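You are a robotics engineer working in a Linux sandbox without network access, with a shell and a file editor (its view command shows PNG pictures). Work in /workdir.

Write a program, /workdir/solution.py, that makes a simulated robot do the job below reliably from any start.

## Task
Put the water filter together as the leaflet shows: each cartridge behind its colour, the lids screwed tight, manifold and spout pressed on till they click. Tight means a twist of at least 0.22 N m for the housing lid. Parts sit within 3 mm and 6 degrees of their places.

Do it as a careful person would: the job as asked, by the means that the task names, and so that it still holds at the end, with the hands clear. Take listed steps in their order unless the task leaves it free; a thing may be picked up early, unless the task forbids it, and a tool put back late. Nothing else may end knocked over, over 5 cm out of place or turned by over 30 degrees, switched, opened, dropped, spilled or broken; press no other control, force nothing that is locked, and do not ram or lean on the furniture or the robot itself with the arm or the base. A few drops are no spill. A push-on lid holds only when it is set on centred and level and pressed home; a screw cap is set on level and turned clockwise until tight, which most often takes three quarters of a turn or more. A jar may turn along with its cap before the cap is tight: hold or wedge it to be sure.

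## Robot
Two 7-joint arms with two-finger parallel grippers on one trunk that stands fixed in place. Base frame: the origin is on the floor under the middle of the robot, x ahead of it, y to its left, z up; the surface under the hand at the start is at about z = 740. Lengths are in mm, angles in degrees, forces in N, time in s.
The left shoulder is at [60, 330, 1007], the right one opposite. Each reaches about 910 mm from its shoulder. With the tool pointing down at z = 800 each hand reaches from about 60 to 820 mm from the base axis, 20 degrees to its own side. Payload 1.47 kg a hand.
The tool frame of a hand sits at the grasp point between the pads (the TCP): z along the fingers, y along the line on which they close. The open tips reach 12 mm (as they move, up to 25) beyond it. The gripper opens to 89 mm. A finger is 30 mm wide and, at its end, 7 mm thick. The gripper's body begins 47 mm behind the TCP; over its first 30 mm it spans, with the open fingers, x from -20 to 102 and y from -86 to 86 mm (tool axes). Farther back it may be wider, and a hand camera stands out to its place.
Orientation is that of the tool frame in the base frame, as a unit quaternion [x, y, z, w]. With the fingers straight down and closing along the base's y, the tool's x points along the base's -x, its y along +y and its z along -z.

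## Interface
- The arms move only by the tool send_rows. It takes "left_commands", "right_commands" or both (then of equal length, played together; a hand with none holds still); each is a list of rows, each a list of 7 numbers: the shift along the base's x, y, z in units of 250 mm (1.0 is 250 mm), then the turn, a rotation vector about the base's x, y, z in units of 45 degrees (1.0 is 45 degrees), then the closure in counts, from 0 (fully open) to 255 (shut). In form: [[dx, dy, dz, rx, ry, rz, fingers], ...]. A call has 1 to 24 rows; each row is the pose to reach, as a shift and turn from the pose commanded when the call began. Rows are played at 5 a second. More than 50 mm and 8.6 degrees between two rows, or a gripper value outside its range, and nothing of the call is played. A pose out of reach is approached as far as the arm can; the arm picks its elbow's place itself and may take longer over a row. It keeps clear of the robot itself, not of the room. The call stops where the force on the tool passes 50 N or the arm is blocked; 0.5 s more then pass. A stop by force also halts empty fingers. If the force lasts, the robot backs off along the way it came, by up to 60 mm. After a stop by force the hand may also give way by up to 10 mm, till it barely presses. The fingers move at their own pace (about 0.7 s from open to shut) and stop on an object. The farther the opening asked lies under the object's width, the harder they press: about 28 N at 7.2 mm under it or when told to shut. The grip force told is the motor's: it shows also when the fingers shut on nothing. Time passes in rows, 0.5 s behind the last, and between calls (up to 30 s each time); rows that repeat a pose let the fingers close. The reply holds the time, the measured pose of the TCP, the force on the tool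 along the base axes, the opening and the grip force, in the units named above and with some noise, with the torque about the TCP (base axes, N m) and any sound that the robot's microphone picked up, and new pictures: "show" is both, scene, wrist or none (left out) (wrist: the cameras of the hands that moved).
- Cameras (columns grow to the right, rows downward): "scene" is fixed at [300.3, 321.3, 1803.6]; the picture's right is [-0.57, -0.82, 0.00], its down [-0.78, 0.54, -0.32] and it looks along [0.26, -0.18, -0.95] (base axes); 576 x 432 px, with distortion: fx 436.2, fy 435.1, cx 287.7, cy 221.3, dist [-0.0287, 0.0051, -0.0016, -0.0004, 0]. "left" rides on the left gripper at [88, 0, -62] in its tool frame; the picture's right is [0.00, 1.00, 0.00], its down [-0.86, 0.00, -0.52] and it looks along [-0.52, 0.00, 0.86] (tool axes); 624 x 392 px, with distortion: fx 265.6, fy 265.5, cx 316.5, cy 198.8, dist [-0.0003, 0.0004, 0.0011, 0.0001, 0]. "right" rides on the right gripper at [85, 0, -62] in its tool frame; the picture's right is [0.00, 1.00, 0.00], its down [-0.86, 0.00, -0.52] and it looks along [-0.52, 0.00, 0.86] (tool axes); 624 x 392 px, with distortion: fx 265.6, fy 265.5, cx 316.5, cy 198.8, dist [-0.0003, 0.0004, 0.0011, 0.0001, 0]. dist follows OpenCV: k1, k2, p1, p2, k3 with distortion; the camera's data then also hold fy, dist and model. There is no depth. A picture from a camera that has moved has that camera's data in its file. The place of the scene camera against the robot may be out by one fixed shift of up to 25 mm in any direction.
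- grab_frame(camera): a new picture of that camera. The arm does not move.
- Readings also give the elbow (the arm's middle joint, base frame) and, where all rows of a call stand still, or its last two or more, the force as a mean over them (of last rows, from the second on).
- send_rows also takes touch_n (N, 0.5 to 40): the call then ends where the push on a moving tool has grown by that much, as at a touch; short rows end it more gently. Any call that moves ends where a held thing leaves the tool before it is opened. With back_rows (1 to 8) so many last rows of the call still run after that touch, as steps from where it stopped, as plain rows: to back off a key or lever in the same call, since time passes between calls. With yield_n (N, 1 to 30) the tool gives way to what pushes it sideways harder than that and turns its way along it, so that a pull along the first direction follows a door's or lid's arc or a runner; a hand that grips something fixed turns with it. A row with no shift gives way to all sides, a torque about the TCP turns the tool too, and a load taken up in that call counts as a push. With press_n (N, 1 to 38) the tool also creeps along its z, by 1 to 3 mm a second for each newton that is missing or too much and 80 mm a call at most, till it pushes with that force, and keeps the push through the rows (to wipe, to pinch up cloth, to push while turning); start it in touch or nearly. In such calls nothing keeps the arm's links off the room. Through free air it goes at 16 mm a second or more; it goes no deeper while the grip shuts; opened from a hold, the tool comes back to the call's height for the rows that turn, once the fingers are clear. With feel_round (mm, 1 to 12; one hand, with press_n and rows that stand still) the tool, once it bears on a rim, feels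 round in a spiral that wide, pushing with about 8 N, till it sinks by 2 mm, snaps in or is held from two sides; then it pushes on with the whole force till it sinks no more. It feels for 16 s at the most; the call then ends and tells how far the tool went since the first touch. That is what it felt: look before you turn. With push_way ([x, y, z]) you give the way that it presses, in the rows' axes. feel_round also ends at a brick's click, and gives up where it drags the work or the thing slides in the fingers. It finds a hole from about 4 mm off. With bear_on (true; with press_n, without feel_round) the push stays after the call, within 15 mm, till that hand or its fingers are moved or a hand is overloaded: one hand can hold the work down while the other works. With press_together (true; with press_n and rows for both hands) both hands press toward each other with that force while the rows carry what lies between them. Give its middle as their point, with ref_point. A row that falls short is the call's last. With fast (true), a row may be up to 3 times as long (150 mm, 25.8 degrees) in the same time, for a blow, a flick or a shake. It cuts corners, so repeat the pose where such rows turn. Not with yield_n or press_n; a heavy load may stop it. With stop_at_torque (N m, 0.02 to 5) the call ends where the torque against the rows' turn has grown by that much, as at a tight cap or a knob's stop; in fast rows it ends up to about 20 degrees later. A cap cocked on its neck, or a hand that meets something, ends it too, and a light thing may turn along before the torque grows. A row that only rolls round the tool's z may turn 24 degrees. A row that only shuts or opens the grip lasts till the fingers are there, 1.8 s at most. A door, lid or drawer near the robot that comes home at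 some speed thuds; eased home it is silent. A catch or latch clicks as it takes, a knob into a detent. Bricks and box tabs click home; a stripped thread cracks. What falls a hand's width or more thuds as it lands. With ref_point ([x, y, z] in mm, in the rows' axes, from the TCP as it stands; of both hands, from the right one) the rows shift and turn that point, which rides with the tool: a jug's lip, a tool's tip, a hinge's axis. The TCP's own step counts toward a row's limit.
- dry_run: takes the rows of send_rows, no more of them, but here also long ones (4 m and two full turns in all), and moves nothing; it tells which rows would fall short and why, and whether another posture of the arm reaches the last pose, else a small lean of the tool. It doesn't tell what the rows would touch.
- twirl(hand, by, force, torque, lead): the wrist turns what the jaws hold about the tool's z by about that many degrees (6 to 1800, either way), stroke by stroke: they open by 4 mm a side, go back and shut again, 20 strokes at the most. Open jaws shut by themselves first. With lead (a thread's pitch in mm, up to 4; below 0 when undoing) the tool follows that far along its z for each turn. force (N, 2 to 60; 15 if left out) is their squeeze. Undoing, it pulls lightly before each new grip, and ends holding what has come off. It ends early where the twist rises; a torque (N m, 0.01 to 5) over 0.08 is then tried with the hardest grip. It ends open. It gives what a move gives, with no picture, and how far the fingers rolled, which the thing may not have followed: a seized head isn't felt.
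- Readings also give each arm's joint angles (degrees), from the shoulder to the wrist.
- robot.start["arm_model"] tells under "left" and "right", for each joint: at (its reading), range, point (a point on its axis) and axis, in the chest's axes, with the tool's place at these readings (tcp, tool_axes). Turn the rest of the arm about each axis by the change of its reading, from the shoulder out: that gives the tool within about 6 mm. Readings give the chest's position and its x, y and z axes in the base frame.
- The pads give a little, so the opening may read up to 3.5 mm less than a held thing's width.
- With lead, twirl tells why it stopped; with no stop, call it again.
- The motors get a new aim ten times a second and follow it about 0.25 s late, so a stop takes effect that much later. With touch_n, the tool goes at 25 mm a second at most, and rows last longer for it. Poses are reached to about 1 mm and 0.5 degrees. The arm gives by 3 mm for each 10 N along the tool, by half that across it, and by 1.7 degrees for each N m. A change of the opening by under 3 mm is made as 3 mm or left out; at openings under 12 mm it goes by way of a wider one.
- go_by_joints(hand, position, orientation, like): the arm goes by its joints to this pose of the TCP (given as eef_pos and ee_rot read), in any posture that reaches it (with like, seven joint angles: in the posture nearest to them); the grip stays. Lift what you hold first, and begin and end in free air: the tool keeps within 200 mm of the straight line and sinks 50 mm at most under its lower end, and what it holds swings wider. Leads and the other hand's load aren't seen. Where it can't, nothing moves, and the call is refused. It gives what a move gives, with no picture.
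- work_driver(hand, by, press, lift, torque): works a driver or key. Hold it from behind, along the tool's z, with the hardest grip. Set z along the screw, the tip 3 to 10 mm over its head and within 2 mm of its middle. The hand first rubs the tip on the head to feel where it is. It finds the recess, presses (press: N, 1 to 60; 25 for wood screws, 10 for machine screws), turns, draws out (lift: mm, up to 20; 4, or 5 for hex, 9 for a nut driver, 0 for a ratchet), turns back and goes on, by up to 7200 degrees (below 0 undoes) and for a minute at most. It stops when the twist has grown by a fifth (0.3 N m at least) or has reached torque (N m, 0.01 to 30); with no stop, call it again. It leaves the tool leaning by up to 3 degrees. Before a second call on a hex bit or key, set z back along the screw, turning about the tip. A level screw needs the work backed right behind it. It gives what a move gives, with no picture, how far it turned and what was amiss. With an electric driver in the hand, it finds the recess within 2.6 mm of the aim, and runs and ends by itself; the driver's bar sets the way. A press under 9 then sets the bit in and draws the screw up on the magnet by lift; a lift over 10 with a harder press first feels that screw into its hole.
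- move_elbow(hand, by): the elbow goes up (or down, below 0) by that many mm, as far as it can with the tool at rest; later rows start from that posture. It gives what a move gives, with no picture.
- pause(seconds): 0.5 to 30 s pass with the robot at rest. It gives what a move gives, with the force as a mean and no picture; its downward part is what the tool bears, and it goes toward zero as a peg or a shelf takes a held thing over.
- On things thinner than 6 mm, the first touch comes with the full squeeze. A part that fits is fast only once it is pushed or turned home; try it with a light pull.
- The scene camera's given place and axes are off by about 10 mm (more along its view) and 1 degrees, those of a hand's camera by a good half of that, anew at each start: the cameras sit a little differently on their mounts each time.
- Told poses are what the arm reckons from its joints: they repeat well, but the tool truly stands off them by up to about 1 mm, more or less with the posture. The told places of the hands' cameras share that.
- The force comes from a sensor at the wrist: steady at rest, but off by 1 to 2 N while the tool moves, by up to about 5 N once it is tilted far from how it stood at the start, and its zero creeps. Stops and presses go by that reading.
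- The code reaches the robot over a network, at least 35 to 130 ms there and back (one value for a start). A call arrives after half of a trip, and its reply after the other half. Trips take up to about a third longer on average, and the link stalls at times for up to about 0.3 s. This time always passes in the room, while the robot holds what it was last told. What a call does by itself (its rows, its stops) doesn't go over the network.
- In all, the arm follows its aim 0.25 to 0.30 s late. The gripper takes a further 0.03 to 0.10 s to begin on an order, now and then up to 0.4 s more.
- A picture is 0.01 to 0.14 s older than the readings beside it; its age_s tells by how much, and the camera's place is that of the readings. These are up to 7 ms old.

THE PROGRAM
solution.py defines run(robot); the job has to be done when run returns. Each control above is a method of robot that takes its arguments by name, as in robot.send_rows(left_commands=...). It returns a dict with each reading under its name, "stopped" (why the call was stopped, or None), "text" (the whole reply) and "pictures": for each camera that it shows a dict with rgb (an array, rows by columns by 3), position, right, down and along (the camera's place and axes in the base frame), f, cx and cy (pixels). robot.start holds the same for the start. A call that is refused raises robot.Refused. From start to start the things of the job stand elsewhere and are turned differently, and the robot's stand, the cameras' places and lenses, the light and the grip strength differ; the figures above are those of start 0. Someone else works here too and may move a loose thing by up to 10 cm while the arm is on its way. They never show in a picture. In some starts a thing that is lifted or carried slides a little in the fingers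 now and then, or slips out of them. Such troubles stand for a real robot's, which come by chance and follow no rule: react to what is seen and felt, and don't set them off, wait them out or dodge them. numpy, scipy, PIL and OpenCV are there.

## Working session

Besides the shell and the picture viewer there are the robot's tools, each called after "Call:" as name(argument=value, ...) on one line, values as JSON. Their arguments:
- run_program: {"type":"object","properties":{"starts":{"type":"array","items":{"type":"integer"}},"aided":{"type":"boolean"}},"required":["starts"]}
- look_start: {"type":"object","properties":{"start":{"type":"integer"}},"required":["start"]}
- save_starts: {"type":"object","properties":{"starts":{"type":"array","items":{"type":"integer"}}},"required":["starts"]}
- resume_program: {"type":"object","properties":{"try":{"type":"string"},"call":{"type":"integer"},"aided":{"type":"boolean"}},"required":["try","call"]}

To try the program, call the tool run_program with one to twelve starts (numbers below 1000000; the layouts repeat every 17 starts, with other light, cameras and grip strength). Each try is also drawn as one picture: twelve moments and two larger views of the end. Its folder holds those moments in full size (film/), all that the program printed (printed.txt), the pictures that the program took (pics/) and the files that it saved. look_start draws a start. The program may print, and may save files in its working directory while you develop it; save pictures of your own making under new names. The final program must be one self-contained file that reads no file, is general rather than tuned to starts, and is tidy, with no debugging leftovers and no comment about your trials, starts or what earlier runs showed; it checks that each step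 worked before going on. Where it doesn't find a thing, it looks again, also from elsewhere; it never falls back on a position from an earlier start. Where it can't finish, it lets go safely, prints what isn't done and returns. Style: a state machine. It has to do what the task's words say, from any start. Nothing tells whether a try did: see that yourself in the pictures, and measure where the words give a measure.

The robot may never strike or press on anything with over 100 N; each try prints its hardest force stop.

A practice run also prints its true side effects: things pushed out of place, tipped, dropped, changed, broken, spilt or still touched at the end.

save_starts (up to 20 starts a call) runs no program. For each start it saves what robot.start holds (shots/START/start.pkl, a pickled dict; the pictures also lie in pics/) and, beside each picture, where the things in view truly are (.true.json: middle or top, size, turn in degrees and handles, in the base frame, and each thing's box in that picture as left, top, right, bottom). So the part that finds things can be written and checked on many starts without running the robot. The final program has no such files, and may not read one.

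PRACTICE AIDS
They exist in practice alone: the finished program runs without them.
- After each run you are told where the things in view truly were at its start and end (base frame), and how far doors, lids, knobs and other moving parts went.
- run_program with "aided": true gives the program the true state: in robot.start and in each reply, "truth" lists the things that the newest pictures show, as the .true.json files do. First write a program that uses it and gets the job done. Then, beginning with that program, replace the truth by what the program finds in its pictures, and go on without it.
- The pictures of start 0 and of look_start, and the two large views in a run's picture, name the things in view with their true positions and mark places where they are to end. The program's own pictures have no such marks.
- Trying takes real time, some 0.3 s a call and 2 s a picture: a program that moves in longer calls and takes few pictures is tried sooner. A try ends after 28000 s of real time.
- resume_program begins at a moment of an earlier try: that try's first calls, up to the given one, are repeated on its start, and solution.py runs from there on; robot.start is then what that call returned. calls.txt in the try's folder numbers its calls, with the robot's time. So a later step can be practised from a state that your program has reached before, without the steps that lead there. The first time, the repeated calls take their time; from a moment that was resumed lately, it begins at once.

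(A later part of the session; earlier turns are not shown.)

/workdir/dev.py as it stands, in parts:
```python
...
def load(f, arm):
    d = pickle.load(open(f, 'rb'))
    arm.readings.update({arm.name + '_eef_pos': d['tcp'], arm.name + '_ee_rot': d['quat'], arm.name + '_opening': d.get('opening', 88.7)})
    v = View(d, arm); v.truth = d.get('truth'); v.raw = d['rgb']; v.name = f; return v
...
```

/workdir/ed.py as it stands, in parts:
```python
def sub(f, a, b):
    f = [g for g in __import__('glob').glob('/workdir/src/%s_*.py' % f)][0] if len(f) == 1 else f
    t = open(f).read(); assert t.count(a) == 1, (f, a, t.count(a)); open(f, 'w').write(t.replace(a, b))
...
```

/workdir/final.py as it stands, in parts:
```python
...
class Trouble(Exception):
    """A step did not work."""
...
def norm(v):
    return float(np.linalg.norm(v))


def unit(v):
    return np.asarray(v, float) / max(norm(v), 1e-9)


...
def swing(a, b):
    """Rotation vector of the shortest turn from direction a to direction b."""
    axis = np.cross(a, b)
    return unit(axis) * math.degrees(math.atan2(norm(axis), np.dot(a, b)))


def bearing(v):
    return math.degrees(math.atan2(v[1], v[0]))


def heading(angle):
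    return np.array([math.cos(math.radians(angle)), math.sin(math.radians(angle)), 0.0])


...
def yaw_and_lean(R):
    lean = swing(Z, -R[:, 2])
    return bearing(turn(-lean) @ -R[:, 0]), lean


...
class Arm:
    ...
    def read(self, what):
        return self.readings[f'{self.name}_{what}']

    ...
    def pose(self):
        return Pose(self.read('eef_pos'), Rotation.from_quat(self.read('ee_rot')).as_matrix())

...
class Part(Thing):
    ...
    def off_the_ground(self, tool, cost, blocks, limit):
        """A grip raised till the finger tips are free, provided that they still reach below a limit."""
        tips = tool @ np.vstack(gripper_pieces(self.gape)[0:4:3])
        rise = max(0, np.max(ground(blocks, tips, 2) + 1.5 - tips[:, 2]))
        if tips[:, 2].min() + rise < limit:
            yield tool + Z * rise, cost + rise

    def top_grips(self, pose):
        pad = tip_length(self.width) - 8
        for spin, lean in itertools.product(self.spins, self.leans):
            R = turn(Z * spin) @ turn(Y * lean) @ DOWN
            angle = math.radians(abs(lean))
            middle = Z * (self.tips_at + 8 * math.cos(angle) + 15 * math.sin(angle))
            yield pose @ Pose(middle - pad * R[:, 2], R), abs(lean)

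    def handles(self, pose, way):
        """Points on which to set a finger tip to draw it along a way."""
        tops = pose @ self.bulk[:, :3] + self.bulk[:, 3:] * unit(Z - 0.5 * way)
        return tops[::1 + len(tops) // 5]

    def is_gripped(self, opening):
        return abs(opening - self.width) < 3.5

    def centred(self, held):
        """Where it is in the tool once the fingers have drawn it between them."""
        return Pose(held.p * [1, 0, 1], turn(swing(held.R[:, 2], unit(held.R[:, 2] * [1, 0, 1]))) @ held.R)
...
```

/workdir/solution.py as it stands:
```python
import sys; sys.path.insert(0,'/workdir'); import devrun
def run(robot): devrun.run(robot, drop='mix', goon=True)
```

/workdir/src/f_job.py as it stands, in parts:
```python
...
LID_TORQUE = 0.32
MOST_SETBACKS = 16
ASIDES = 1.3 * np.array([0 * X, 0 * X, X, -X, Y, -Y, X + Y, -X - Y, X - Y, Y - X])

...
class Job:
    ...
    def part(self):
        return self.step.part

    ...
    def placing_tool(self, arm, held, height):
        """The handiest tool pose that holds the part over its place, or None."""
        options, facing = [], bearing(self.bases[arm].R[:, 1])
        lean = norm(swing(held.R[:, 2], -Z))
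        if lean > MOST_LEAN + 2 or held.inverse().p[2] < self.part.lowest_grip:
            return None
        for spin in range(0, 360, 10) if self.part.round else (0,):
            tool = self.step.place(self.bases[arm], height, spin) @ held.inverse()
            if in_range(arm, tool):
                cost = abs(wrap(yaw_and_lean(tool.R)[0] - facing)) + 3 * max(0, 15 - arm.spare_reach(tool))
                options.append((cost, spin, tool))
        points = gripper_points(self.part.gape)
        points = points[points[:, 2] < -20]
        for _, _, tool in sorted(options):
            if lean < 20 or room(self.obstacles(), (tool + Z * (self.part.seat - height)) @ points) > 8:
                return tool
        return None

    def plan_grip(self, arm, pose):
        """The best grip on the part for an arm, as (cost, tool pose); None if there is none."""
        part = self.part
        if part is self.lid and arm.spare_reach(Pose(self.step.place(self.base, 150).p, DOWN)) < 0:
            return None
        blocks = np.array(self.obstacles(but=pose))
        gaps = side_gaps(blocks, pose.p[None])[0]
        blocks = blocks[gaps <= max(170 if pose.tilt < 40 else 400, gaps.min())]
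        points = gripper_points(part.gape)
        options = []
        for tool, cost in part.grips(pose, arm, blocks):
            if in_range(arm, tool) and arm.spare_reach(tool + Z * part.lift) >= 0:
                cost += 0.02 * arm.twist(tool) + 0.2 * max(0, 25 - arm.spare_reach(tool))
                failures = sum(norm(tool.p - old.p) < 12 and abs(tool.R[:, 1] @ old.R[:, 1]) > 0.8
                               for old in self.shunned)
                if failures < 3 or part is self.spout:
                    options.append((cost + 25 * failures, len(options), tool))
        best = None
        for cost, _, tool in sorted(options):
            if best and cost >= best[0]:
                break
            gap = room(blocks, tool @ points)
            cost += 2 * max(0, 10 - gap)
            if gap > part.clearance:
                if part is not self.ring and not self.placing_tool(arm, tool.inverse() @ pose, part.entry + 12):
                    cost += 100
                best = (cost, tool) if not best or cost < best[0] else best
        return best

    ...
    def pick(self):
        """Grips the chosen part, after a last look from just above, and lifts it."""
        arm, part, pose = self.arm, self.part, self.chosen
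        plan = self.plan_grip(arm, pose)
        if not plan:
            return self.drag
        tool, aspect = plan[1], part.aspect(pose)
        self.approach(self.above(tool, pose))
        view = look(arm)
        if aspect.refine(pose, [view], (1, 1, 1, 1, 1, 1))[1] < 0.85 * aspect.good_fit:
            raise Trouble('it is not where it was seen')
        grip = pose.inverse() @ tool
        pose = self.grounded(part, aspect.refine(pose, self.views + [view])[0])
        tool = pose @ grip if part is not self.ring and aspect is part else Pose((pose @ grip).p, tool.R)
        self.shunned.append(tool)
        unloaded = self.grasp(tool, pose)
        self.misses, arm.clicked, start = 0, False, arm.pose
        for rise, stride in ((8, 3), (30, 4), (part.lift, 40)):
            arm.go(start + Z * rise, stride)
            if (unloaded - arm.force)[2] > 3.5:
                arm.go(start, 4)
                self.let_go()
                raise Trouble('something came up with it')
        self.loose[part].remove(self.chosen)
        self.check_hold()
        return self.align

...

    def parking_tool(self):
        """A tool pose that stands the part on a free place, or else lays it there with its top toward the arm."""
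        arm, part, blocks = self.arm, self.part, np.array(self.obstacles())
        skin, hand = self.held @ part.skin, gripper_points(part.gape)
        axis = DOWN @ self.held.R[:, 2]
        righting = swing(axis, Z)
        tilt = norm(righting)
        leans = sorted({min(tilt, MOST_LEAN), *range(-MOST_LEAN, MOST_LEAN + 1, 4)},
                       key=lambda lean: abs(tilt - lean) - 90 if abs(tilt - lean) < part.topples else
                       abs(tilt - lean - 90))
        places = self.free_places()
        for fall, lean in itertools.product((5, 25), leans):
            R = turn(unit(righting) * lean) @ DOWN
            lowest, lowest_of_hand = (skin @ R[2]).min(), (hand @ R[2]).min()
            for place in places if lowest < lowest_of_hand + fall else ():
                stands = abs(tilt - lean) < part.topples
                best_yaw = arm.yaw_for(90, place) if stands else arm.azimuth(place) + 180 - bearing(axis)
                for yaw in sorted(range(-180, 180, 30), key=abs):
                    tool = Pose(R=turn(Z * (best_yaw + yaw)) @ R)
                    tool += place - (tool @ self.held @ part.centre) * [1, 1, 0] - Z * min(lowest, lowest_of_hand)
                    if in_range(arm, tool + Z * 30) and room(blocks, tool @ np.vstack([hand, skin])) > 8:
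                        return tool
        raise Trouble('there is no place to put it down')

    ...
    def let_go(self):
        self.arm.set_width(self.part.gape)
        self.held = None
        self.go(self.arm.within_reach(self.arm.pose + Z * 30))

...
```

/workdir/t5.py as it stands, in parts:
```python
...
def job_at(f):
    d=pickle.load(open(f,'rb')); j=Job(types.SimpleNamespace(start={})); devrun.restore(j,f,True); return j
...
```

```bash
cd /workdir && tail -60 runs/083_start83/log.txt | cut -c1-200; cat stub.sh; cat ed.py; cat t5.py | head -60
```

```text
#539 1258s find [black cartridge on housing 2]
   left [655.4 109.1 758.4] err [1.1 0.4 0.8] tilt 89.6/90
#550 1292s pick [black cartridge on housing 2]
#550 1292s drag [black cartridge on housing 2]
       551 [636.4, 228.1, 889.7] [0.4, 0.2, 0.1] 0.0 [46.3, 34.5, -45.8, 93.7, 27.0, 63.7, 98.9] 
       552 [636.1, 176.8, 902.1] [0.5, 0.2, -0.2] 0.0 [21.6, 35.0, -14.2, 78.9, 17.5, 75.9, -39.8] 
       553 [636.4, 144.7, 902.1] [0.4, 0.3, 0.0] 0.0 [8.8, 40.9, 4.8, 69.0, 12.7, 82.6, -130.5] 
       554 [635.3, 143.9, 837.3] [0.9, 0.2, 0.0] 0.0 [10.1, 44.2, 3.0, 74.0, 14.1, 74.9, -133.2] 
       555 [636.2, 144.7, 802.7] [0.4, 0.3, 0.1] 0.0 [9.9, 47.0, 3.4, 75.2, 14.0, 71.0, -134.0] stopped in row 20 (left hand): the force on the to
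       556 [635.9, 144.7, 802.4] [0.5, 0.6, 0.1] 0.0 [9.9, 46.9, 3.4, 75.3, 13.9, 70.9, -134.0] stopped in row 3 (left hand): the force on the too
       557 [686.0, 144.5, 784.3] [0.5, 0.4, 0.2] 0.0 [9.3, 62.4, 3.7, 50.6, 12.3, 80.1, -132.5] 
       558 [685.4, 145.4, 817.8] [0.4, 0.5, -1.5] 0.0 [9.1, 60.3, 4.0, 49.0, 12.0, 83.8, -131.6] 
       559 [686.9, 144.3, 820.6] [0.6, 0.2, 0.0] 0.0 [9.2, 60.7, 4.1, 47.9, 12.0, 84.4, -131.4] 
       560 [685.2, 144.5, 819.6] [0.7, 0.6, 0.0] 0.0 [9.2, 60.1, 4.1, 49.0, 12.0, 83.8, -131.5] 
       561 [686.8, 144.4, 819.5] [0.4, 0.5, 0.0] 0.0 [9.1, 60.7, 4.1, 48.0, 11.9, 84.3, -131.4] 
#561 1323s find [black cartridge on housing 2]
   TROUBLE it is not where it was seen left [660.4 227.3 890.5] 88.7
   > black cartridge on housing 2: it is not where it was seen
#569 1342s recover [black cartridge on housing 2]
#574 1357s find [black cartridge on housing 2]
   left [727.9 129.3 758.2] err [ 0.2 -0.   0.4] tilt 89.7/90
#582 1374s pick [black cartridge on housing 2]
   tool [680.  201.6 774. ] lean [-6.7 -4.4  0. ] twist 135 opening 36.0 held [83.5  0.  27.6]
#595 1399s align [black cartridge on housing 2]
#595 1399s put_down [black cartridge on housing 2]
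#601 1412s find [black cartridge on housing 2]
   left [695.4 460.6 764.7] err [0.4 0.5 0.6] tilt 90.1/90
#609 1429s pick [black cartridge on housing 2]
   tool [600.3 441.1 773.7] lean [ 11.3 -54.9   0. ] twist 180 opening 36.0 held [46.8 -0.  86.1]
#620 1452s align [black cartridge on housing 2]
   #621 posture left [105.5, 35.4, -93.6, 139.1, 63.4, 13.6, -140.8]
   hold [46.8 -0.  86.1] d [0. 0. 0.] [0. 0. 0.] before err [0.9 0.2 1.1] tilt 33.7/34 after err [0.9 0.2 1.1] tilt 33.7/34 0.84
#630 1471s set_on [black cartridge on housing 2]
   foot [-0.3 -0.2 -1.3]
#634 1479s check [black cartridge on housing 2]
   q 0.89 off [ 0.  -0.2  0.3] err [0.7 0.1 0.3] tilt 0.2/0 high 348
#638 1484s find [orange cartridge on housing 3]
   left [645.1 592.9 746. ] err [ 0.1 -0.1  0. ] tilt 0.0/0
#642 1494s pick [orange cartridge on housing 3]
   tool [645.1 593.  839.8] lean [ 0. -0.  0.] twist 51 opening 36.4 held [-0.1  0.  93.7]
#655 1510s align [orange cartridge on housing 3]
   #657 heard thud ([0.3, -0.7, -1.0], [0.6, -0.9, -0.3])
   DROPPED at [616.2 419.5 959.2] 5 22
   TROUBLE it slipped out of the fingers left [616.2 419.6 959.2] 0.0
   > orange cartridge on housing 3: it slipped out of the fingers
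#658 1514s recover [orange cartridge on housing 3]
#660 1518s seek [orange cartridge on housing 3]
   loose [([628.0, 465.0, 746.0], 0, 'err [-0.4  0.8  0. ] tilt 0.0/0')]
#668 1532s find [orange cartridge on housing 3]
   left [627.6 464.7 746. ] err [-0.4  0.7  0. ] tilt 0.0/0
#673 1546s pick [orange cartridge on housing 3]
   tool [627.6 464.8 839.8] lean [ 0. -0.  0.] twist 32 opening 36.0 held [-0.3 -0.  94.7]
#685 1561s align [orange cartridge on housing 3]
   hold [-0.3 -0.  94.7] d [0. 0. 0.] [0. 0. 0.] before err [-0.2  0.6 -0.2] tilt 0.5/0 after err [-0.2  0.6 -0.2] tilt 0.5/0 0.92
#691 1570s set_on [orange cartridge on housing 3]
   foot [ 0.4 -0.3 -2.4]
#695 1578s check [orange cartridge on housing 3]
   q 0.65 off [ 0.2 -0.6 -0.3] err [ 0.3 -0.1 -0.3] tilt 0.5/0 high 232
#699 1584s finish [orange cartridge on housing 3]
   > The water filter is put together.
#!/bin/sh
printf "import sys; sys.path.insert(0,'/workdir'); import devrun\ndef run(robot): devrun.run(robot$1)\n" > /workdir/solution.py
def sub(f, a, b):
    f = [g for g in __import__('glob').glob('/workdir/src/%s_*.py' % f)][0] if len(f) == 1 else f
    t = open(f).read(); assert t.count(a) == 1, (f, a, t.count(a)); open(f, 'w').write(t.replace(a, b))
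def cut(f, a, z, b):
    f = [g for g in __import__('glob').glob('/workdir/src/%s_*.py' % f)][0] if len(f) == 1 else f
    t = open(f).read(); assert t.count(a) == 1, (f, a, t.count(a)); i = t.index(a); j = t.index(z, i + 1) if z else len(t); open(f, 'w').write(t[:i] + b + t[j:])
from dev import *
import devrun, types
def job_at(f):
    d=pickle.load(open(f,'rb')); j=Job(types.SimpleNamespace(start={})); devrun.restore(j,f,True); return j
if __name__=='__main__':
  ims=[]
  for r,pat in (('033_start10','j01[6-9]*_pick'),('033_start13','j02*_pick'),('033_start2','j01[5-6]*_pick')):
    f=sorted(glob.glob(f'runs/{r}/{pat}.pk'))[-1]; j=job_at(f)
    for p in j.loose[j.ring]:
        print(r,p.p.round(),round(p.tilt),'high',round(bearing(-p.R[:,2])),'in tray',(j.trays[j.left].inverse()@p.p).round(),[ (lambda g:g and round(g[0]))(j.plan_grip(a,p)) for a in (j.left,j.right)])
    n=int(f.split('/j')[1][:4]); v=lv([g for g in sorted(glob.glob(f'runs/{r}/v*find_sealing.pkl')) if int(g.split('/v')[1][:4])<=n][-2]); ims.append(np.ascontiguousarray(v.raw[::-1,::-1,::-1]))
  sheet(ims,3)
```

```bash
cd /workdir && grep -E "^#|tool \[|left \[|right \[|TROUBLE|DROPPED" runs/083_start83/log.txt | cut -c1-160 | sed -n 1,110p; ls runs/083_start83/j*put_down*
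```

```text
#0 0s survey [white cartridge on housing 1]
   #36 posture left [76.9, -25.9, -95.7, 91.2, -25.7, 86.4, -133.8]
#37 77s find [white cartridge on housing 1]
   left [627.1 540.9 746. ] err [ 0.1 -0.1  0. ] tilt 0.0/0
#41 86s pick [white cartridge on housing 1]
   TROUBLE it slipped out of the fingers left [626.8 541.6 959.3] 0.0
#53 102s recover [white cartridge on housing 1]
#55 105s seek [white cartridge on housing 1]
#63 119s find [white cartridge on housing 1]
   left [626.8 541.1 746. ] err [-0.2  0.1  0. ] tilt 0.0/0
#68 151s pick [white cartridge on housing 1]
   tool [627.  541.2 839.8] lean [ 0. -0.  0.] twist 85 opening 36.4 held [-0.  -0.  93.6]
#81 168s align [white cartridge on housing 1]
   DROPPED at [575.7 300.7 960.4] 9 12
   TROUBLE it slipped out of the fingers left [575.8 300.8 960.4] 0.0
#84 173s recover [white cartridge on housing 1]
#86 177s seek [white cartridge on housing 1]
#106 205s find [white cartridge on housing 1]
   left [596.3 347.9 779. ] err [ 0.5 -0.1 -0.2] tilt 98.2/99
#117 253s pick [white cartridge on housing 1]
   tool [592.1 377.8 790.8] lean [0. 0. 0.] twist 93 opening 36.4 held [29.6 -0.  11. ]
#131 288s align [white cartridge on housing 1]
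#131 288s put_down [white cartridge on housing 1]
#136 298s find [white cartridge on housing 1]
   left [707.8 267.2 758.7] err [0.9 1.1 1.3] tilt 89.3/90
#144 318s pick [white cartridge on housing 1]
   tool [681.3 315.7 774.9] lean [0. 0. 0.] twist 120 opening 36.0 held [55.6 -0.  16.5]
#155 354s align [white cartridge on housing 1]
#155 354s put_down [white cartridge on housing 1]
#160 363s find [white cartridge on housing 1]
   left [725.9 282.7 758.8] err [0.5 0.1 1.1] tilt 89.6/90
#168 384s pick [white cartridge on housing 1]
   tool [677.1 313.1 774.7] lean [-4.2 -6.8  0. ] twist 150 opening 36.4 held [54.7 -0.  23.3]
#182 420s align [white cartridge on housing 1]
#182 420s put_down [white cartridge on housing 1]
#187 429s find [white cartridge on housing 1]
   left [728.  287.1 758.6] err [0.2 0.1 1. ] tilt 89.6/90
#195 448s pick [white cartridge on housing 1]
   tool [679.1 317.  774.6] lean [-4.2 -6.8  0. ] twist 150 opening 36.0 held [54.5  0.  24. ]
#209 485s align [white cartridge on housing 1]
#209 485s put_down [white cartridge on housing 1]
#215 495s find [white cartridge on housing 1]
   left [728.9 286.1 758.7] err [0.4 0.4 1. ] tilt 89.7/90
#223 515s pick [white cartridge on housing 1]
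   tool [659.2 329.3 774.7] lean [ 4.2  6.8 -0. ] twist 148 opening 36.4 held [83.4 -0.   3.3]
#237 554s align [white cartridge on housing 1]
#237 554s put_down [white cartridge on housing 1]
#242 563s find [white cartridge on housing 1]
   left [734.4 310.7 759.1] err [ 0.5 -0.2  1.2] tilt 89.9/90
#250 581s pick [white cartridge on housing 1]
   tool [650.2 312.9 774.7] lean [0. 0. 0.] twist 180 opening 36.4 held [83.9 -0.  15.9]
#263 618s align [white cartridge on housing 1]
#263 618s put_down [white cartridge on housing 1]
#269 628s find [white cartridge on housing 1]
   left [736.  309.2 758.6] err [1.  0.2 0.9] tilt 89.6/90
#277 645s pick [white cartridge on housing 1]
   tool [651.8 312.8 774.6] lean [0. 0. 0.] twist 179 opening 36.0 held [84.2 -0.  15.2]
#290 682s align [white cartridge on housing 1]
#290 682s put_down [white cartridge on housing 1]
#295 691s find [white cartridge on housing 1]
   left [735.2 309.6 758.4] err [ 0.3 -0.   0.6] tilt 89.8/90
#303 708s pick [white cartridge on housing 1]
   tool [650.9 312.1 774.3] lean [0. 0. 0.] twist 180 opening 36.0 held [83.8 -0.  15.3]
#313 741s align [white cartridge on housing 1]
#313 741s put_down [white cartridge on housing 1]
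#319 751s find [white cartridge on housing 1]
   left [734.7 309.8 758.6] err [0.8 0.1 0.7] tilt 89.9/90
#327 768s pick [white cartridge on housing 1]
   tool [650.6 312.1 774.4] lean [0. 0. 0.] twist 180 opening 36.0 held [85.  -0.  15.5]
#337 799s align [white cartridge on housing 1]
#337 799s put_down [white cartridge on housing 1]
#343 809s find [white cartridge on housing 1]
   left [735.6 309.2 759. ] err [0.6 0.7 1.1] tilt 89.9/90
#351 826s pick [white cartridge on housing 1]
   tool [651.6 312.1 774.7] lean [0. 0. 0.] twist 180 opening 36.0 held [83.6  0.  14.6]
#364 861s align [white cartridge on housing 1]
#364 861s put_down [white cartridge on housing 1]
#370 871s find [white cartridge on housing 1]
   left [734.1 309.8 759.1] err [0.1 1.  1.1] tilt 90.0/90
#379 890s pick [white cartridge on housing 1]
   TROUBLE it slipped out of the fingers left [649.3 311.5 894.7] 0.0
#391 922s recover [white cartridge on housing 1]
#393 925s seek [white cartridge on housing 1]
#401 944s find [white cartridge on housing 1]
   left [637.7 310.4 759.2] err [0.7 0.8 1.2] tilt 90.1/90
#412 985s pick [white cartridge on housing 1]
   tool [715.2 309.5 773.6] lean [ -0.3 -24.    0. ] twist 181 opening 36.4 held [-76.5   0.  -18.7]
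#422 1016s align [white cartridge on housing 1]
#422 1016s put_down [white cartridge on housing 1]
#427 1026s find [white cartridge on housing 1]
   left [707.3 356.7 759.3] err [1.2 1.1 1.2] tilt 90.1/90
#438 1052s pick [white cartridge on housing 1]
   tool [677.9 309.7 775. ] lean [0. 0. 0.] twist 240 opening 36.4 held [55.2  0.  16.2]
#451 1084s align [white cartridge on housing 1]
#451 1084s put_down [white cartridge on housing 1]
#456 1096s find [white cartridge on housing 1]
   left [729.6 288.9 758.5] err [0.  0.  0.9] tilt 89.5/90
#464 1115s pick [white cartridge on housing 1]
   tool [659.9 331.9 774.6] lean [ 4.2  6.8 -0. ] twist 148 opening 36.4 held [83.1 -0.   4.2]
#478 1148s align [white cartridge on housing 1]
#478 1148s finish [white cartridge on housing 1]
#478 1148s put_down [white cartridge on housing 1]
#484 1161s find [black cartridge on housing 2]
   left [629.6 443.1 746. ] err [0.6 0.1 0. ] tilt 0.0/0
#486 1165s pick [black cartridge on housing 2]
   TROUBLE it slipped out of the fingers left [629.  442.1 958.2] 0.0
#496 1178s recover [black cartridge on housing 2]
#500 1185s seek [black cartridge on housing 2]
#508 1200s find [black cartridge on housing 2]
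   left [632. 444. 746.] err [0. 1. 0.] tilt 0.0/0
runs/083_start83/j0131_put_down.pk
runs/083_start83/j0155_put_down.pk
runs/083_start83/j0182_put_down.pk
runs/083_start83/j0209_put_down.pk
runs/083_start83/j0237_put_down.pk
runs/083_start83/j0263_put_down.pk
runs/083_start83/j0290_put_down.pk
runs/083_start83/j0313_put_down.pk
runs/083_start83/j0337_put_down.pk
runs/083_start83/j0364_put_down.pk
runs/083_start83/j0422_put_down.pk
runs/083_start83/j0451_put_down.pk
runs/083_start83/j0478_put_down.pk
runs/083_start83/j0595_put_down.pk
```

```bash
cd /workdir && grep -nE "posture|TROUBLE|tool \[" runs/083_start92/log.txt | cut -c1-190 | tail -30; ls runs/083_start92/j*pick* | tail -5; cat devrun.py | sed -n 1,200p
```

```text
6:   tool [ 509.9 -344.   775.2] lean [ 0. -0.  0.] twist 43 opening 55.2 held [-0.4 -0.  29.1]
9:   TROUBLE it slipped out of the fingers right [572.9  56.1 897.7] 0.0
17:   tool [ 509.9 -260.9  775.2] lean [ 0. -0.  0.] twist 39 opening 55.9 held [-0.2  0.  29.7]
29:   tool [ 513.3 -164.3  775.2] lean [ 0. -0.  0.] twist 65 opening 55.2 held [-0.2 -0.  31.6]
33:   TROUBLE it slipped out of the fingers right [ 523.6 -135.5  931.8] 0.0
41:   tool [ 541.1 -218.5  785.1] lean [24.2 21.  -0. ] twist 62 opening 55.6 held [20.9 -0.   3.8]
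47:   #172 posture right [146.7, -23.7, -126.8, 160.2, 14.8, -53.5, -23.8]
48:   tool [ 517.8 -204.3  781.9] lean [ 15. -54.   0.] twist 180 opening 55.9 held [13.   0.  32.6]
51:   TROUBLE the arm did not get through right [550.  -63.2 945.7] 55.9
58:   TROUBLE the arm did not get through right [547.  -73.1 948.2] 55.9
65:   TROUBLE the arm did not get through right [546.4 -74.4 950.8] 55.9
72:   TROUBLE the arm did not get through right [545.5 -75.6 953.6] 55.9
79:   TROUBLE the arm did not get through right [544.9 -79.7 945.7] 55.9
86:   TROUBLE the arm did not get through right [544.4 -81.  948.4] 55.9
93:   TROUBLE the arm did not get through right [544.8 -81.9 951.3] 55.9
96:   #203 posture right [158.7, -32.4, -101.1, 119.6, 89.3, -54.2, -175.7]
102:   TROUBLE the arm did not get through right [542.4 -85.7 945.5] 55.9
110:   TROUBLE the arm did not get through right [539.  -93.6 953.6] 72.0
131:   tool [471.9 106.9 781. ] lean [-5.6 -5.7  0. ] twist 164 opening 55.9 held [-10.2  -0.   -7.5]
135:   #264 posture left [-80.5, 41.1, 108.2, 101.4, -38.9, 93.0, -89.4]
138:   tool [601.2 293.3 786.6] lean [ -1.3 -24.    0. ] twist 181 opening 55.6 held [-20.8  -0.    4.1]
144:   tool [ 527.9 -203.1  786.5] lean [-15.5  18.3   0. ] twist 155 opening 55.6 held [-20.3   0.   22.6]
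150:   tool [ 524.8 -206.   775.2] lean [ 0. -0.  0.] twist 30 opening 55.2 held [-0.  -0.  29.2]
154:   TROUBLE it slipped out of the fingers right [ 541.8 -155.1  908.2] 0.0
162:   tool [480.2   7.6 781. ] lean [-4.2 -6.8  0. ] twist 70 opening 55.9 held [10.1  0.  -7.3]
168:   tool [ 519.3 -297.5  785. ] lean [-39.9  -3.2   0. ] twist 269 opening 55.2 held [18.3  0.  27.8]
runs/083_start92/j0273_pick.pk
runs/083_start92/j0302_pick.pk
runs/083_start92/j0329_pick.pk
runs/083_start92/j0365_pick.pk
runs/083_start92/j0392_pick.pk
# dev wrapper: logs states, saves views with truth
import sys, pickle, time
sys.path.insert(0, '/workdir')
import src.f_job as J, src.b_vision as V
from src.f_job import *
np.set_printoptions(suppress=True, linewidth=200, precision=1)
LOG = open('log.txt', 'w')
def log(*a): print(*a, file=LOG, flush=True)
class Spy:
    def __init__(s, robot): s.r = robot; s.start = robot.start; s.Refused = robot.Refused; s.n = 0; s.truth = None; s.t = 0; s.quiet = 0; s.verbose = False; s.f = 0; s.watch = False
    def __getattr__(s, name):
        f = getattr(s.r, name)
        def g(**kw):
            r = f(**kw); s.n += 1; s.t = r.get('time', s.t)
            if r.get('pictures'): s.truth = r.get('truth')
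            if r.get('heard'): log(f'   #{s.n} heard', r['heard'], s.f)
            s.f = (r.get('left_ft_force'), r.get('right_ft_force'))
            if s.watch and name in ('send_rows', 'go_by_joints'):
                T = s.r.grab_frame(camera='scene').get('truth') or []; log('      watch', s.n, name, [(t['name'][-8:], t['centre'], t['yaw']) for t in T if 'base' in t['name'] or 'manif' in t['name']], r['left_eef_pos'], r['left_joint angles'], r['right_eef_pos'], r['right_joint angles'])
            if s.verbose and name == 'send_rows':
                h = 'left' if 'left_commands' in kw else 'right'; log('      ', s.n, r[h + '_eef_pos'], r[h + '_ft_force'], r[h + '_opening'], r[h + '_joint angles'], (r['stopped'] or '')[:50])
            if 'feel_round' in kw: log('   felt', {k: v for k, v in r.items() if not k.startswith(('left', 'right', 'chest', 'pict', 'text', 'truth'))})
            if r['stopped'] and 'touch_n' not in kw: log(f'   #{s.n} {name} stopped:', r['stopped'][:110], r.get('fingers rolled', ''))
            for h in ('left', 'right'):
                j = r.get(h + '_joint angles')
                if j is not None and abs(j[2]) > 70 and s.n > s.quiet: s.quiet = s.n + 30; log(f'   #{s.n} posture', h, j)
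            if 'out of reach' in r['text'] and name != 'move_elbow': log(f'   #{s.n} short', r['text'][max(0, r['text'].find('out of reach') - 80):][:200].replace('\n', ' '))
            return r
        return g
def tru(job, p, dz=0):
    T = job.left.robot.truth
    key = {'white cartridge': 'sediment', 'black cartridge': 'carbon', 'orange cartridge': 'mineral', 'lid': 'housing lid'}.get(job.part.name, job.part.name)
    T = [t for t in T or [] if key in t['name']]
    if not T: return ''
    c = p @ {'Cartridge': [0, 0, 50], 'Ring': [0, 0, 0], 'Lid': [0, 0, 26.5], 'Manifold': [0, 0, 21], 'Spout': [33, 0, 49.3]}[type(job.part).__name__]
    t = min(T, key=lambda t: norm(c - t['centre']))
    return f"err {c - t['centre']} tilt {p.tilt:.1f}/{t['tilt']}"
def save(job, n):
    arms = {a.name: (a.camera, a.white, a.width) for a in (job.left, job.right)}
    pickle.dump(dict(arms=arms, arm=job.arm.name, parked=[a.name for a in job.parked], bases={a.name: b for a, b in job.bases.items()}, trays={a.name: b for a, b in job.trays.items()},
        loose={p.name: v for p, v in job.loose.items()}, held=job.held, chosen=job.chosen, done=[s.done for s in job.steps], step=job.steps.index(job.step) if job.step in job.steps else 0, stepid=str(job.step), leaflet=job.leaflet, dones={str(s): s.done for s in job.steps}, now=job.now,
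        readings={k: v for k, v in job.left.readings.items() if k.startswith(('left_', 'right_'))}), open(f'j{n:04d}_{job.now}.pk', 'wb'))
def restore(job, f, readings=False):
    d = pickle.load(open(f, 'rb')); A = {'left': job.left, 'right': job.right}
    for n, (c, w, wd) in d['arms'].items(): A[n].camera, A[n].white, A[n].width = c, w, wd
    job.arm = A[d['arm']]; job.parked = {A[n] for n in d['parked']}; job.bases = {A[n]: b for n, b in d['bases'].items()}; job.trays = {A[n]: b for n, b in d['trays'].items()}
    for p in job.loose: job.loose[p] = d['loose'][p.name]
    job.held, job.chosen = d['held'], d['chosen']
    for s, x in zip(job.steps, d['done']): s.done = x
    job.step = job.steps[d['step']] if d['step'] < len(job.steps) else job.steps[0]; job.leaflet = d.get('leaflet') or (job.bases and job.base @ Pose(195 * Y))
    if 'dones' in d:
        for s in job.steps: s.done = d['dones'].get(str(s), False)
        job.step = ([s for s in job.steps if str(s) == d['stepid']] + [job.step])[0]
    if readings: job.left.readings.update(d['readings'])
    return d['now']
def run(robot, resume=None, state=None, skip=(), stop=None, most=0, verbose=('drag', 'feel_in'), drop=(), goon=False, watch=()):
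    spy = Spy(robot); job = Job(spy); k = [0]
    rng = np.random.default_rng(int(1000 * abs(robot.start['left_eef_pos'][0]) + sum(p['rgb'].sum() for p in robot.start.get('pictures', {}).values())) % 2 ** 31)
    if drop == 'mix': skip, drop = [((3,4,5,6,7,8,9,10),(0,1,2)), ((3,4,5,6,7,8,9,10),(0,1,2)), ((0,1,2,3,4,5,9,10),(6,7,8)), ((0,1,2,3,4,5),(10,)), ((0,1,2,3,4,5),(10,))][int(rng.integers(5))]
    todrop = [job.steps[i] for i in drop]; follow = Arm.follow
    def dropping(arm, way, **kw):
        if job.now == 'align' and job.held and job.step in todrop and len(way) > 4:
            todrop.remove(job.step); n = int(rng.integers(2, len(way) - 1)); a = max(0, n - 4)
            if a: follow(arm, way[:a + 1])
            st = way[a]; leg = way[a + 1:n + 2]; c = int((FULLY_OPEN - job.part.gape - 8) / 0.347)
            rows = [[*map(float, (q.p - st.p) / 250), *map(float, turn_vector(q.R @ st.R.T) / 45), 255 if i < len(leg) - 2 else c] for i, q in enumerate(leg)]
            arm.command('send_rows', **{arm.name + '_commands': rows + rows[-1:] * 2}); log('   DROPPED at', arm.pose.p, n, len(way))
            arm.set_width(0); return False
        return follow(arm, way, **kw)
    Arm.follow = dropping
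    def look(arm):
        pic = arm.stay(show='wrist')['pictures'][arm.name]; v = View(pic, arm); k[0] += 1
        d = dict(pic); d.update(tcp=arm.pose.p, quat=arm.read('ee_rot'), arm=arm.name, opening=arm.opening, truth=spy.truth, camera=arm.camera, white=arm.white, held=job.held, part=job.part.name, state=job.now, base=job.bases.get(arm), x=job.step.x)
        pickle.dump(d, open(f'v{spy.n:04d}_{job.now}_{job.part.name.split()[0]}.pkl', 'wb')); return v
    J.look = look; J.print = lambda *a: log('   >', *a)
    for name in ('survey', 'find', 'sweep', 'pick', 'align', 'put_down', 'set_on', 'screw', 'press', 'check', 'recover', 'finish', 'level_ring', 'seek', 'drag', 'feel_in', 'regrip', 'lift_off', 'hand_over'):
        if not hasattr(job, name): continue
        def wrap_(f, name=name):
            def g():
                job.now = name; spy.verbose = name in verbose; spy.watch = name in watch; save(job, spy.n); log(f'#{spy.n} {spy.t:.0f}s {name} [{job.step}]')
                try: nxt = f()
                except Trouble as e: log('   TROUBLE', e, job.arm.name, job.arm.pose.p, job.arm.opening); raise
                a = job.arm
                if name == 'survey': log('  ', {p.name: [q.p.round().tolist() for q in v] for p, v in job.loose.items()}, [t.p for t in job.trays.values()])
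                if name == 'find' and job.chosen: log('  ', a.name, job.chosen.p, tru(job, job.chosen))
                if name == 'pick' and job.held: log('   tool', job.shunned[-1].p, 'lean', yaw_and_lean(job.shunned[-1].R)[1], 'twist', round(a.twist(job.shunned[-1])), 'opening', a.opening, 'held', job.held.p)
                if name in ('set_on', 'feel_in') and job.held: log('   foot', a.pose @ job.held.p - job.step.place(job.base, job.part.seat).p)
                if name == 'seek': log('   loose', [(q.p.round().tolist(), round(q.tilt), tru(job, q)) for q in job.loose[job.part]])
                if name == 'check': log('   q', round(job.quality, 2), 'off', job.chosen.p - job.step.place(job.base, job.part.home).p, tru(job, job.chosen), 'high', round(bearing(-job.chosen.R[:, 2]) - job.grip_side) % 360)
                if name == 'align' and job.held: job.grip_side = bearing(a.pose.p - a.pose @ job.held.p)
                if most and spy.n > most: return job.finish
                if stop and stop(job): return job.finish
                return nxt
            return g
        setattr(job, name, wrap_(getattr(job, name)))
    mh = job.measure_hold
    def measure_hold(view):
        h0 = job.held; r = mh(view); h = job.held
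        log('   hold', h.p, 'd', h.p - h0.p, turn_vector(h.R @ h0.R.T), 'before', tru(job, view.tool @ h0), 'after', tru(job, view.tool @ h), round(r,2)); return r
    job.measure_hold = measure_hold
    job.steps = [s for i, s in enumerate(job.steps) if i not in skip]
    job.now = ''; job.grip_side = 0
    if robot.start.get('time', 0) > 1:
        import glob
        def dist(f):
            r = pickle.load(open(f, 'rb'))['readings']
            return sum(norm(np.subtract(r[k], robot.start[k])) for k in ('left_eef_pos', 'right_eef_pos', 'left_joint angles', 'right_joint angles') if k in robot.start)
        resume = min(sorted(glob.glob(f'/workdir/runs/{resume}*/j*.pk')), key=dist); log('resume', resume, dist(resume))
        now = restore(job, resume); job.lost_at = job.arm.pose.p if now == 'seek' else None; first = [getattr(job, state or now)]; sv = job.survey; job.survey = lambda: (first.pop() if first else sv)()
    job.run()
    while goon and any(not s.done for s in job.steps):
        log('   GAVE UP', job.step); job.steps.remove(job.step); job.lost_at = None; job.survey = job.next_step
        job.step = Step(job.part, job.step.x); job.run()
```

```bash
cd /workdir && cat > p1.py <<'EOF'
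from ed import *
sub('f', '''    def parking_tool(self):
        """A tool pose that stands the part on a free place, or else lays it there with its top toward the arm."""
''', '''    def parking_tools(self):
        """Tool poses that stand the part on a free place, or else lay it there with its top toward the arm."""
''')
sub('f', '''                        return tool
        raise Trouble('there is no place to put it down')

    def put_down(self):
        """Puts the part down on a free place, to grip it anew."""
        tool = self.parking_tool()
''', '''                        yield tool
                        break

    def parking_tool(self):
        """The first way to put the part down after which it can be gripped well, or else the first of all."""
        first = None
        for tool in itertools.islice(self.parking_tools(), 30):
            plan = self.plan_grip(self.arm, tool @ self.held)
            if plan and plan[0] < USELESS_GRIP:
                return tool
            first = first or tool
        if not first:
            raise Trouble('there is no place to put it down')
        return first

    def put_down(self):
        """Puts the part down on a free place, to grip it anew."""
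        self.shunned = []
        tool = self.parking_tool()
''')
sub('f', '''        self.let_go()
        self.shunned = []
        return self.find
''', '''        self.let_go()
        return self.find
''')
sub('f', '''                    cost += 100
''', '''                    cost += USELESS_GRIP
''')
sub('f', '''MOST_SETBACKS = 16
''', '''MOST_SETBACKS = 24
USELESS_GRIP = 200    # the cost of a grip in which a part cannot be set on
''')
EOF
python p1.py && cat > t30.py <<'EOF'
import sys,time
from t5 import *
for f in sorted(sum((glob.glob(p) for p in sys.argv[1:]),[])):
    j=job_at(f)
    if not j.held: continue
    j.shunned=[]
    t=time.time()
    try:
        first=next(j.parking_tools()); tool=j.parking_tool()
    except (Trouble,StopIteration) as e: print(f,e); continue
    def d(tool):
        p=tool@j.held; pl=j.plan_grip(j.arm,p); return f"{(p@j.part.centre).round()} tilt {p.tilt:.0f} cost {pl and round(pl[0])}"
    print(f[5:],j.part.name,f'{time.time()-t:.1f}s',d(first),'->',d(tool) if norm(tool.p-first.p)>1 else 'same')
EOF
python t30.py 'runs/083_start*/j*put_down.pk' 'runs/062_start*/j*put_down.pk'
```

```text
083_start83/j0131_put_down.pk white cartridge 9.0s [684. 311. 759.] tilt 91 cost 291 -> [676. 511. 767.] tilt 95 cost 59
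083_start83/j0155_put_down.pk white cartridge 5.3s [684. 311. 759.] tilt 90 cost 285 -> [586. 510. 767.] tilt 94 cost 68
083_start83/j0182_put_down.pk white cartridge 0.6s [684. 311. 759.] tilt 90 cost 285 -> [680. 221. 759.] tilt 90 cost 52
083_start83/j0209_put_down.pk white cartridge 0.6s [684. 311. 759.] tilt 89 cost 285 -> [680. 221. 759.] tilt 89 cost 51
083_start83/j0237_put_down.pk white cartridge 0.5s [684. 311. 759.] tilt 90 cost 258 -> [680. 221. 759.] tilt 90 cost 52
083_start83/j0263_put_down.pk white cartridge 0.5s [684. 311. 759.] tilt 90 cost 258 -> [680. 221. 759.] tilt 90 cost 52
083_start83/j0290_put_down.pk white cartridge 0.5s [684. 311. 759.] tilt 90 cost 258 -> [680. 221. 759.] tilt 90 cost 52
083_start83/j0313_put_down.pk white cartridge 0.5s [684. 311. 759.] tilt 90 cost 258 -> [680. 221. 759.] tilt 90 cost 52
083_start83/j0337_put_down.pk white cartridge 0.5s [684. 311. 759.] tilt 90 cost 258 -> [680. 221. 759.] tilt 90 cost 52
083_start83/j0364_put_down.pk white cartridge 0.5s [684. 311. 759.] tilt 90 cost 258 -> [680. 221. 759.] tilt 90 cost 52
083_start83/j0422_put_down.pk white cartridge 0.7s [684. 311. 759.] tilt 90 cost 261 -> [682. 251. 759.] tilt 90 cost 52
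083_start83/j0451_put_down.pk white cartridge 5.2s [684. 311. 759.] tilt 90 cost 285 -> [586. 510. 767.] tilt 94 cost 68
083_start83/j0478_put_down.pk white cartridge 0.5s [684. 311. 759.] tilt 90 cost 257 -> [680. 221. 759.] tilt 90 cost 52
083_start83/j0595_put_down.pk black cartridge 0.1s [646. 451. 765.] tilt 90 cost 52 -> same
083_start84/j0148_put_down.pk white cartridge 0.7s [565. 378. 765.] tilt 90 cost 273 -> [614. 111. 759.] tilt 90 cost 54
083_start84/j0179_put_down.pk white cartridge 0.1s [565. 378. 765.] tilt 89 cost 52 -> same
083_start84/j0306_put_down.pk black cartridge 0.0s [595. 348. 796.] tilt 2 cost 1 -> same
083_start85/j0244_put_down.pk spout 0.0s [ 605. -102.  772.] tilt 89 cost 52 -> same
083_start87/j0138_put_down.pk white cartridge 1.1s [617. 111. 759.] tilt 92 cost 255 -> [614.  -9. 759.] tilt 92 cost 62
083_start87/j0201_put_down.pk white cartridge 1.6s [617. 111. 759.] tilt 90 cost 282 -> [535. 328. 765.] tilt 90 cost 65
083_start87/j0227_put_down.pk white cartridge 1.8s [617. 111. 759.] tilt 90 cost 282 -> [535. 328. 765.] tilt 90 cost 65
083_start87/j0251_put_down.pk white cartridge 2.0s [617. 111. 759.] tilt 90 cost 282 -> [535. 328. 765.] tilt 90 cost 66
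083_start87/j0275_put_down.pk white cartridge 0.1s [617. 111. 759.] tilt 90 cost 65 -> same
083_start87/j0392_put_down.pk black cartridge 0.4s [594. 328. 765.] tilt 90 cost 256 -> [594. 298. 765.] tilt 90 cost 60
083_start87/j0422_put_down.pk black cartridge 0.1s [594. 328. 765.] tilt 90 cost 54 -> same
083_start87/j0663_put_down.pk orange cartridge 0.1s [594. 328. 765.] tilt 90 cost 53 -> same
083_start87/j0794_put_down.pk orange cartridge 0.1s [594. 328. 765.] tilt 90 cost 51 -> same
083_start87/j0833_put_down.pk orange cartridge 0.0s [594. 328. 796.] tilt 1 cost 1 -> same
083_start89/j0240_put_down.pk black cartridge 0.1s [629. 295. 796.] tilt 1 cost 1 -> same
083_start90/j0173_put_down.pk lid 0.5s [525. -51. 773.] tilt 15 cost 1 -> same
083_start90/j0253_put_down.pk lid 0.1s [525. -51. 771.] tilt 101 cost 63 -> same
083_start90/j0316_put_down.pk lid 0.1s [525. -51. 771.] tilt 91 cost 51 -> same
083_start91/j0084_put_down.pk white cartridge 0.1s [546. 512. 765.] tilt 90 cost 52 -> same
083_start91/j0182_put_down.pk black cartridge 0.1s [546. 452. 765.] tilt 89 cost 71 -> same
083_start91/j0209_put_down.pk black cartridge 0.1s [546. 452. 765.] tilt 91 cost 53 -> same
083_start92/j0156_put_down.pk lid 0.0s [ 525. -202.  774.] tilt 91 cost 52 -> same
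083_start92/j0186_put_down.pk lid 0.0s [ 525. -202.  774.] tilt 0 cost 1 -> same
083_start92/j0189_put_down.pk lid 0.0s [ 525. -202.  774.] tilt 0 cost 1 -> same
083_start92/j0192_put_down.pk lid 0.0s [ 525. -202.  774.] tilt 0 cost 1 -> same
083_start92/j0195_put_down.pk lid 0.0s [ 525. -202.  774.] tilt 0 cost 1 -> same
083_start92/j0198_put_down.pk lid 0.0s [ 525. -202.  774.] tilt 0 cost 1 -> same
083_start92/j0201_put_down.pk lid 0.0s [ 525. -202.  774.] tilt 0 cost 1 -> same
083_start92/j0204_put_down.pk lid 0.0s [ 525. -202.  774.] tilt 0 cost 1 -> same
083_start92/j0257_put_down.pk lid 1.6s [614. 298. 773.] tilt 98 cost 300 -> [494. 329. 773.] tilt 98 cost 57
083_start92/j0286_put_down.pk lid 0.3s [ 525. -202.  774.] tilt 90 cost 69 -> same
083_start92/j0316_put_down.pk lid 0.0s [ 525. -202.  774.] tilt 10 cost 1 -> same
083_start92/j0376_put_down.pk lid 0.2s [ 525. -292.  773.] tilt 110 cost 266 -> [ 525. -322.  773.] tilt 110 cost 73
```

```bash
cd /workdir && cat > t31.py <<'EOF'
import sys
from t5 import *
def bend(arm,pose):
    axis = pose.R[:, 2]
    flange = pose.p - 247 * axis - arm.shoulder
    wrist = flange - 76 * unit(flange - axis * np.dot(flange, axis))
    d=norm(wrist); r=norm(wrist[:2])
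    pitch=math.degrees(math.atan2(wrist[2],r)-math.acos(np.clip((d*d+351**2-297**2)/(2*d*351),-1,1)))
    fore=heading(bearing(wrist))*math.cos(math.radians(pitch))+Z*math.sin(math.radians(pitch))
    tp=math.degrees(math.atan2(axis[2],axis@heading(bearing(wrist))))
    return pitch-tp, norm(swing(fore,axis)), d
rows=[]
for f in sorted(glob.glob('runs/0[5-8]*_start*/j*_align.pk')):
    d=pickle.load(open(f,'rb'))
    if not d.get('readings'): continue
    a=Arm(None,d['arm'],d['readings'])
    lean=norm(yaw_and_lean(a.pose.R)[1])
    if lean>25: rows.append((*bend(a,a.pose),lean,f[5:],a.read('joint angles')))
for r in sorted(rows)[:45]: print('%.0f %.0f d %.0f lean %.0f'%r[:4],*r[4:])
print(len(rows))
EOF
python t31.py
```

```text
-43 43 d 243 lean 56 083_start92/j0183_align.pk [150.0, -30.6, -130.0, 159.0, 15.1, -59.0, -27.5]
-34 34 d 216 lean 56 083_start84/j0207_align.pk [-19.8, 5.7, 15.1, 165.0, 1.8, -46.6, -1.9]
-34 34 d 210 lean 56 083_start91/j0232_align.pk [-42.6, 4.5, 30.3, 166.2, 4.3, -46.5, -4.2]
-33 33 d 227 lean 56 083_start91/j0111_align.pk [28.2, 10.5, -51.6, 162.7, -9.0, -46.1, 11.9]
-27 27 d 414 lean 56 083_start88/j0297_align.pk [24.5, 39.9, 1.0, 123.9, 6.8, -39.9, -3.1]
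-27 27 d 307 lean 56 083_start83/j0620_align.pk [52.8, 18.5, -61.9, 129.5, 157.5, 15.9, -142.4]
-15 15 d 504 lean 56 083_start88/j0226_align.pk [66.0, 58.6, -41.3, 96.9, -32.5, -32.2, 59.1]
-8 29 d 327 lean 48 083_start90/j0344_align.pk [35.6, 12.9, -0.1, 131.5, -105.2, 25.8, -48.9]
-4 4 d 192 lean 30 054_start38/j0239_align.pk [18.8, -3.9, -24.7, 169.8, -5.8, -16.6, -90.2]
-3 4 d 192 lean 30 060_start55/j0239_align.pk [19.7, -4.7, -25.9, 169.8, -6.0, -15.7, -90.3]
-2 35 d 330 lean 57 083_start89/j0116_align.pk [10.3, 0.4, 15.3, 132.5, -96.4, 31.0, -59.6]
-1 34 d 353 lean 57 083_start89/j0217_align.pk [10.2, 5.0, 23.6, 127.7, -96.5, 31.9, -61.5]
-1 35 d 353 lean 58 083_start89/j0191_align.pk [12.0, 4.9, 22.4, 127.9, -96.4, 33.4, -60.8]
-1 35 d 353 lean 57 083_start89/j0230_align.pk [12.6, 4.7, 21.6, 128.0, -95.9, 32.5, -61.5]
-1 5 d 414 lean 40 083_start85/j0275_align.pk [41.9, 31.4, -19.0, 123.7, -13.2, -13.6, 24.6]
-1 34 d 353 lean 57 083_start89/j0205_align.pk [8.1, 4.9, 26.0, 127.8, -95.8, 32.5, -62.4]
3 9 d 175 lean 28 060_start53/j0145_align.pk [22.5, -13.4, -45.4, 172.9, -9.7, -9.3, -104.3]
4 9 d 176 lean 28 054_start36/j0141_align.pk [19.6, -12.7, -42.4, 172.6, -11.5, -8.9, -102.1]
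5 5 d 246 lean 26 054_start34/j0139_align.pk [-3.0, 4.3, -8.4, 153.7, -59.1, -6.1, 49.0]
7 7 d 258 lean 25 060_start51/j0150_align.pk [-2.1, 3.2, 1.9, 156.9, -0.6, -5.4, -149.6]
16 16 d 302 lean 32 083_start87/j0451_align.pk [80.4, -19.1, -86.1, 142.1, -65.0, 14.3, 49.0]
25 32 d 330 lean 32 083_start87/j0821_align.pk [47.3, -1.0, -42.3, 138.5, -52.1, 23.0, -100.4]
46 46 d 642 lean 33 057_start42/j0024_align.pk [-8.2, 75.5, 11.2, 38.5, -16.7, 33.9, 1.5]
67 72 d 412 lean 40 083_start92/j0405_align.pk [40.1, 17.4, -21.1, 122.1, -38.2, 59.4, 129.7]
68 73 d 491 lean 40 074_start74/j0227_align.pk [1.0, 31.1, -10.3, 101.5, 49.6, 67.7, -129.2]
74 77 d 526 lean 41 083_start87/j0311_align.pk [16.5, 32.8, -15.1, 91.4, 51.2, 73.1, -121.0]
77 81 d 500 lean 48 083_start90/j0280_align.pk [17.7, 33.5, -4.6, 99.0, 50.6, 74.4, -133.3]
80 81 d 509 lean 28 060_start54/j0218_align.pk [-22.2, 33.9, -20.6, 98.1, 33.2, 73.2, -57.8]
84 85 d 495 lean 32 083_start89/j0101_align.pk [-0.1, 21.8, -14.1, 102.0, 34.6, 76.1, -131.9]
85 85 d 501 lean 32 083_start92/j0156_align.pk [-7.6, 28.1, 11.5, 101.6, 20.5, 72.4, -137.2]
90 90 d 583 lean 32 083_start84/j0306_align.pk [-10.2, 41.9, 16.9, 74.4, 19.6, 76.0, -113.3]
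92 92 d 564 lean 40 083_start89/j0179_align.pk [-21.2, 38.3, 14.7, 81.2, 28.6, 78.5, -120.0]
114 110 d 538 lean 56 083_start91/j0295_align.pk [-34.0, 35.1, -4.0, 88.8, 36.3, 102.0, -146.0]
114 114 d 620 lean 32 083_start90/j0316_align.pk [33.1, 53.2, -3.6, 57.0, -3.4, 101.3, -11.5]
34
```

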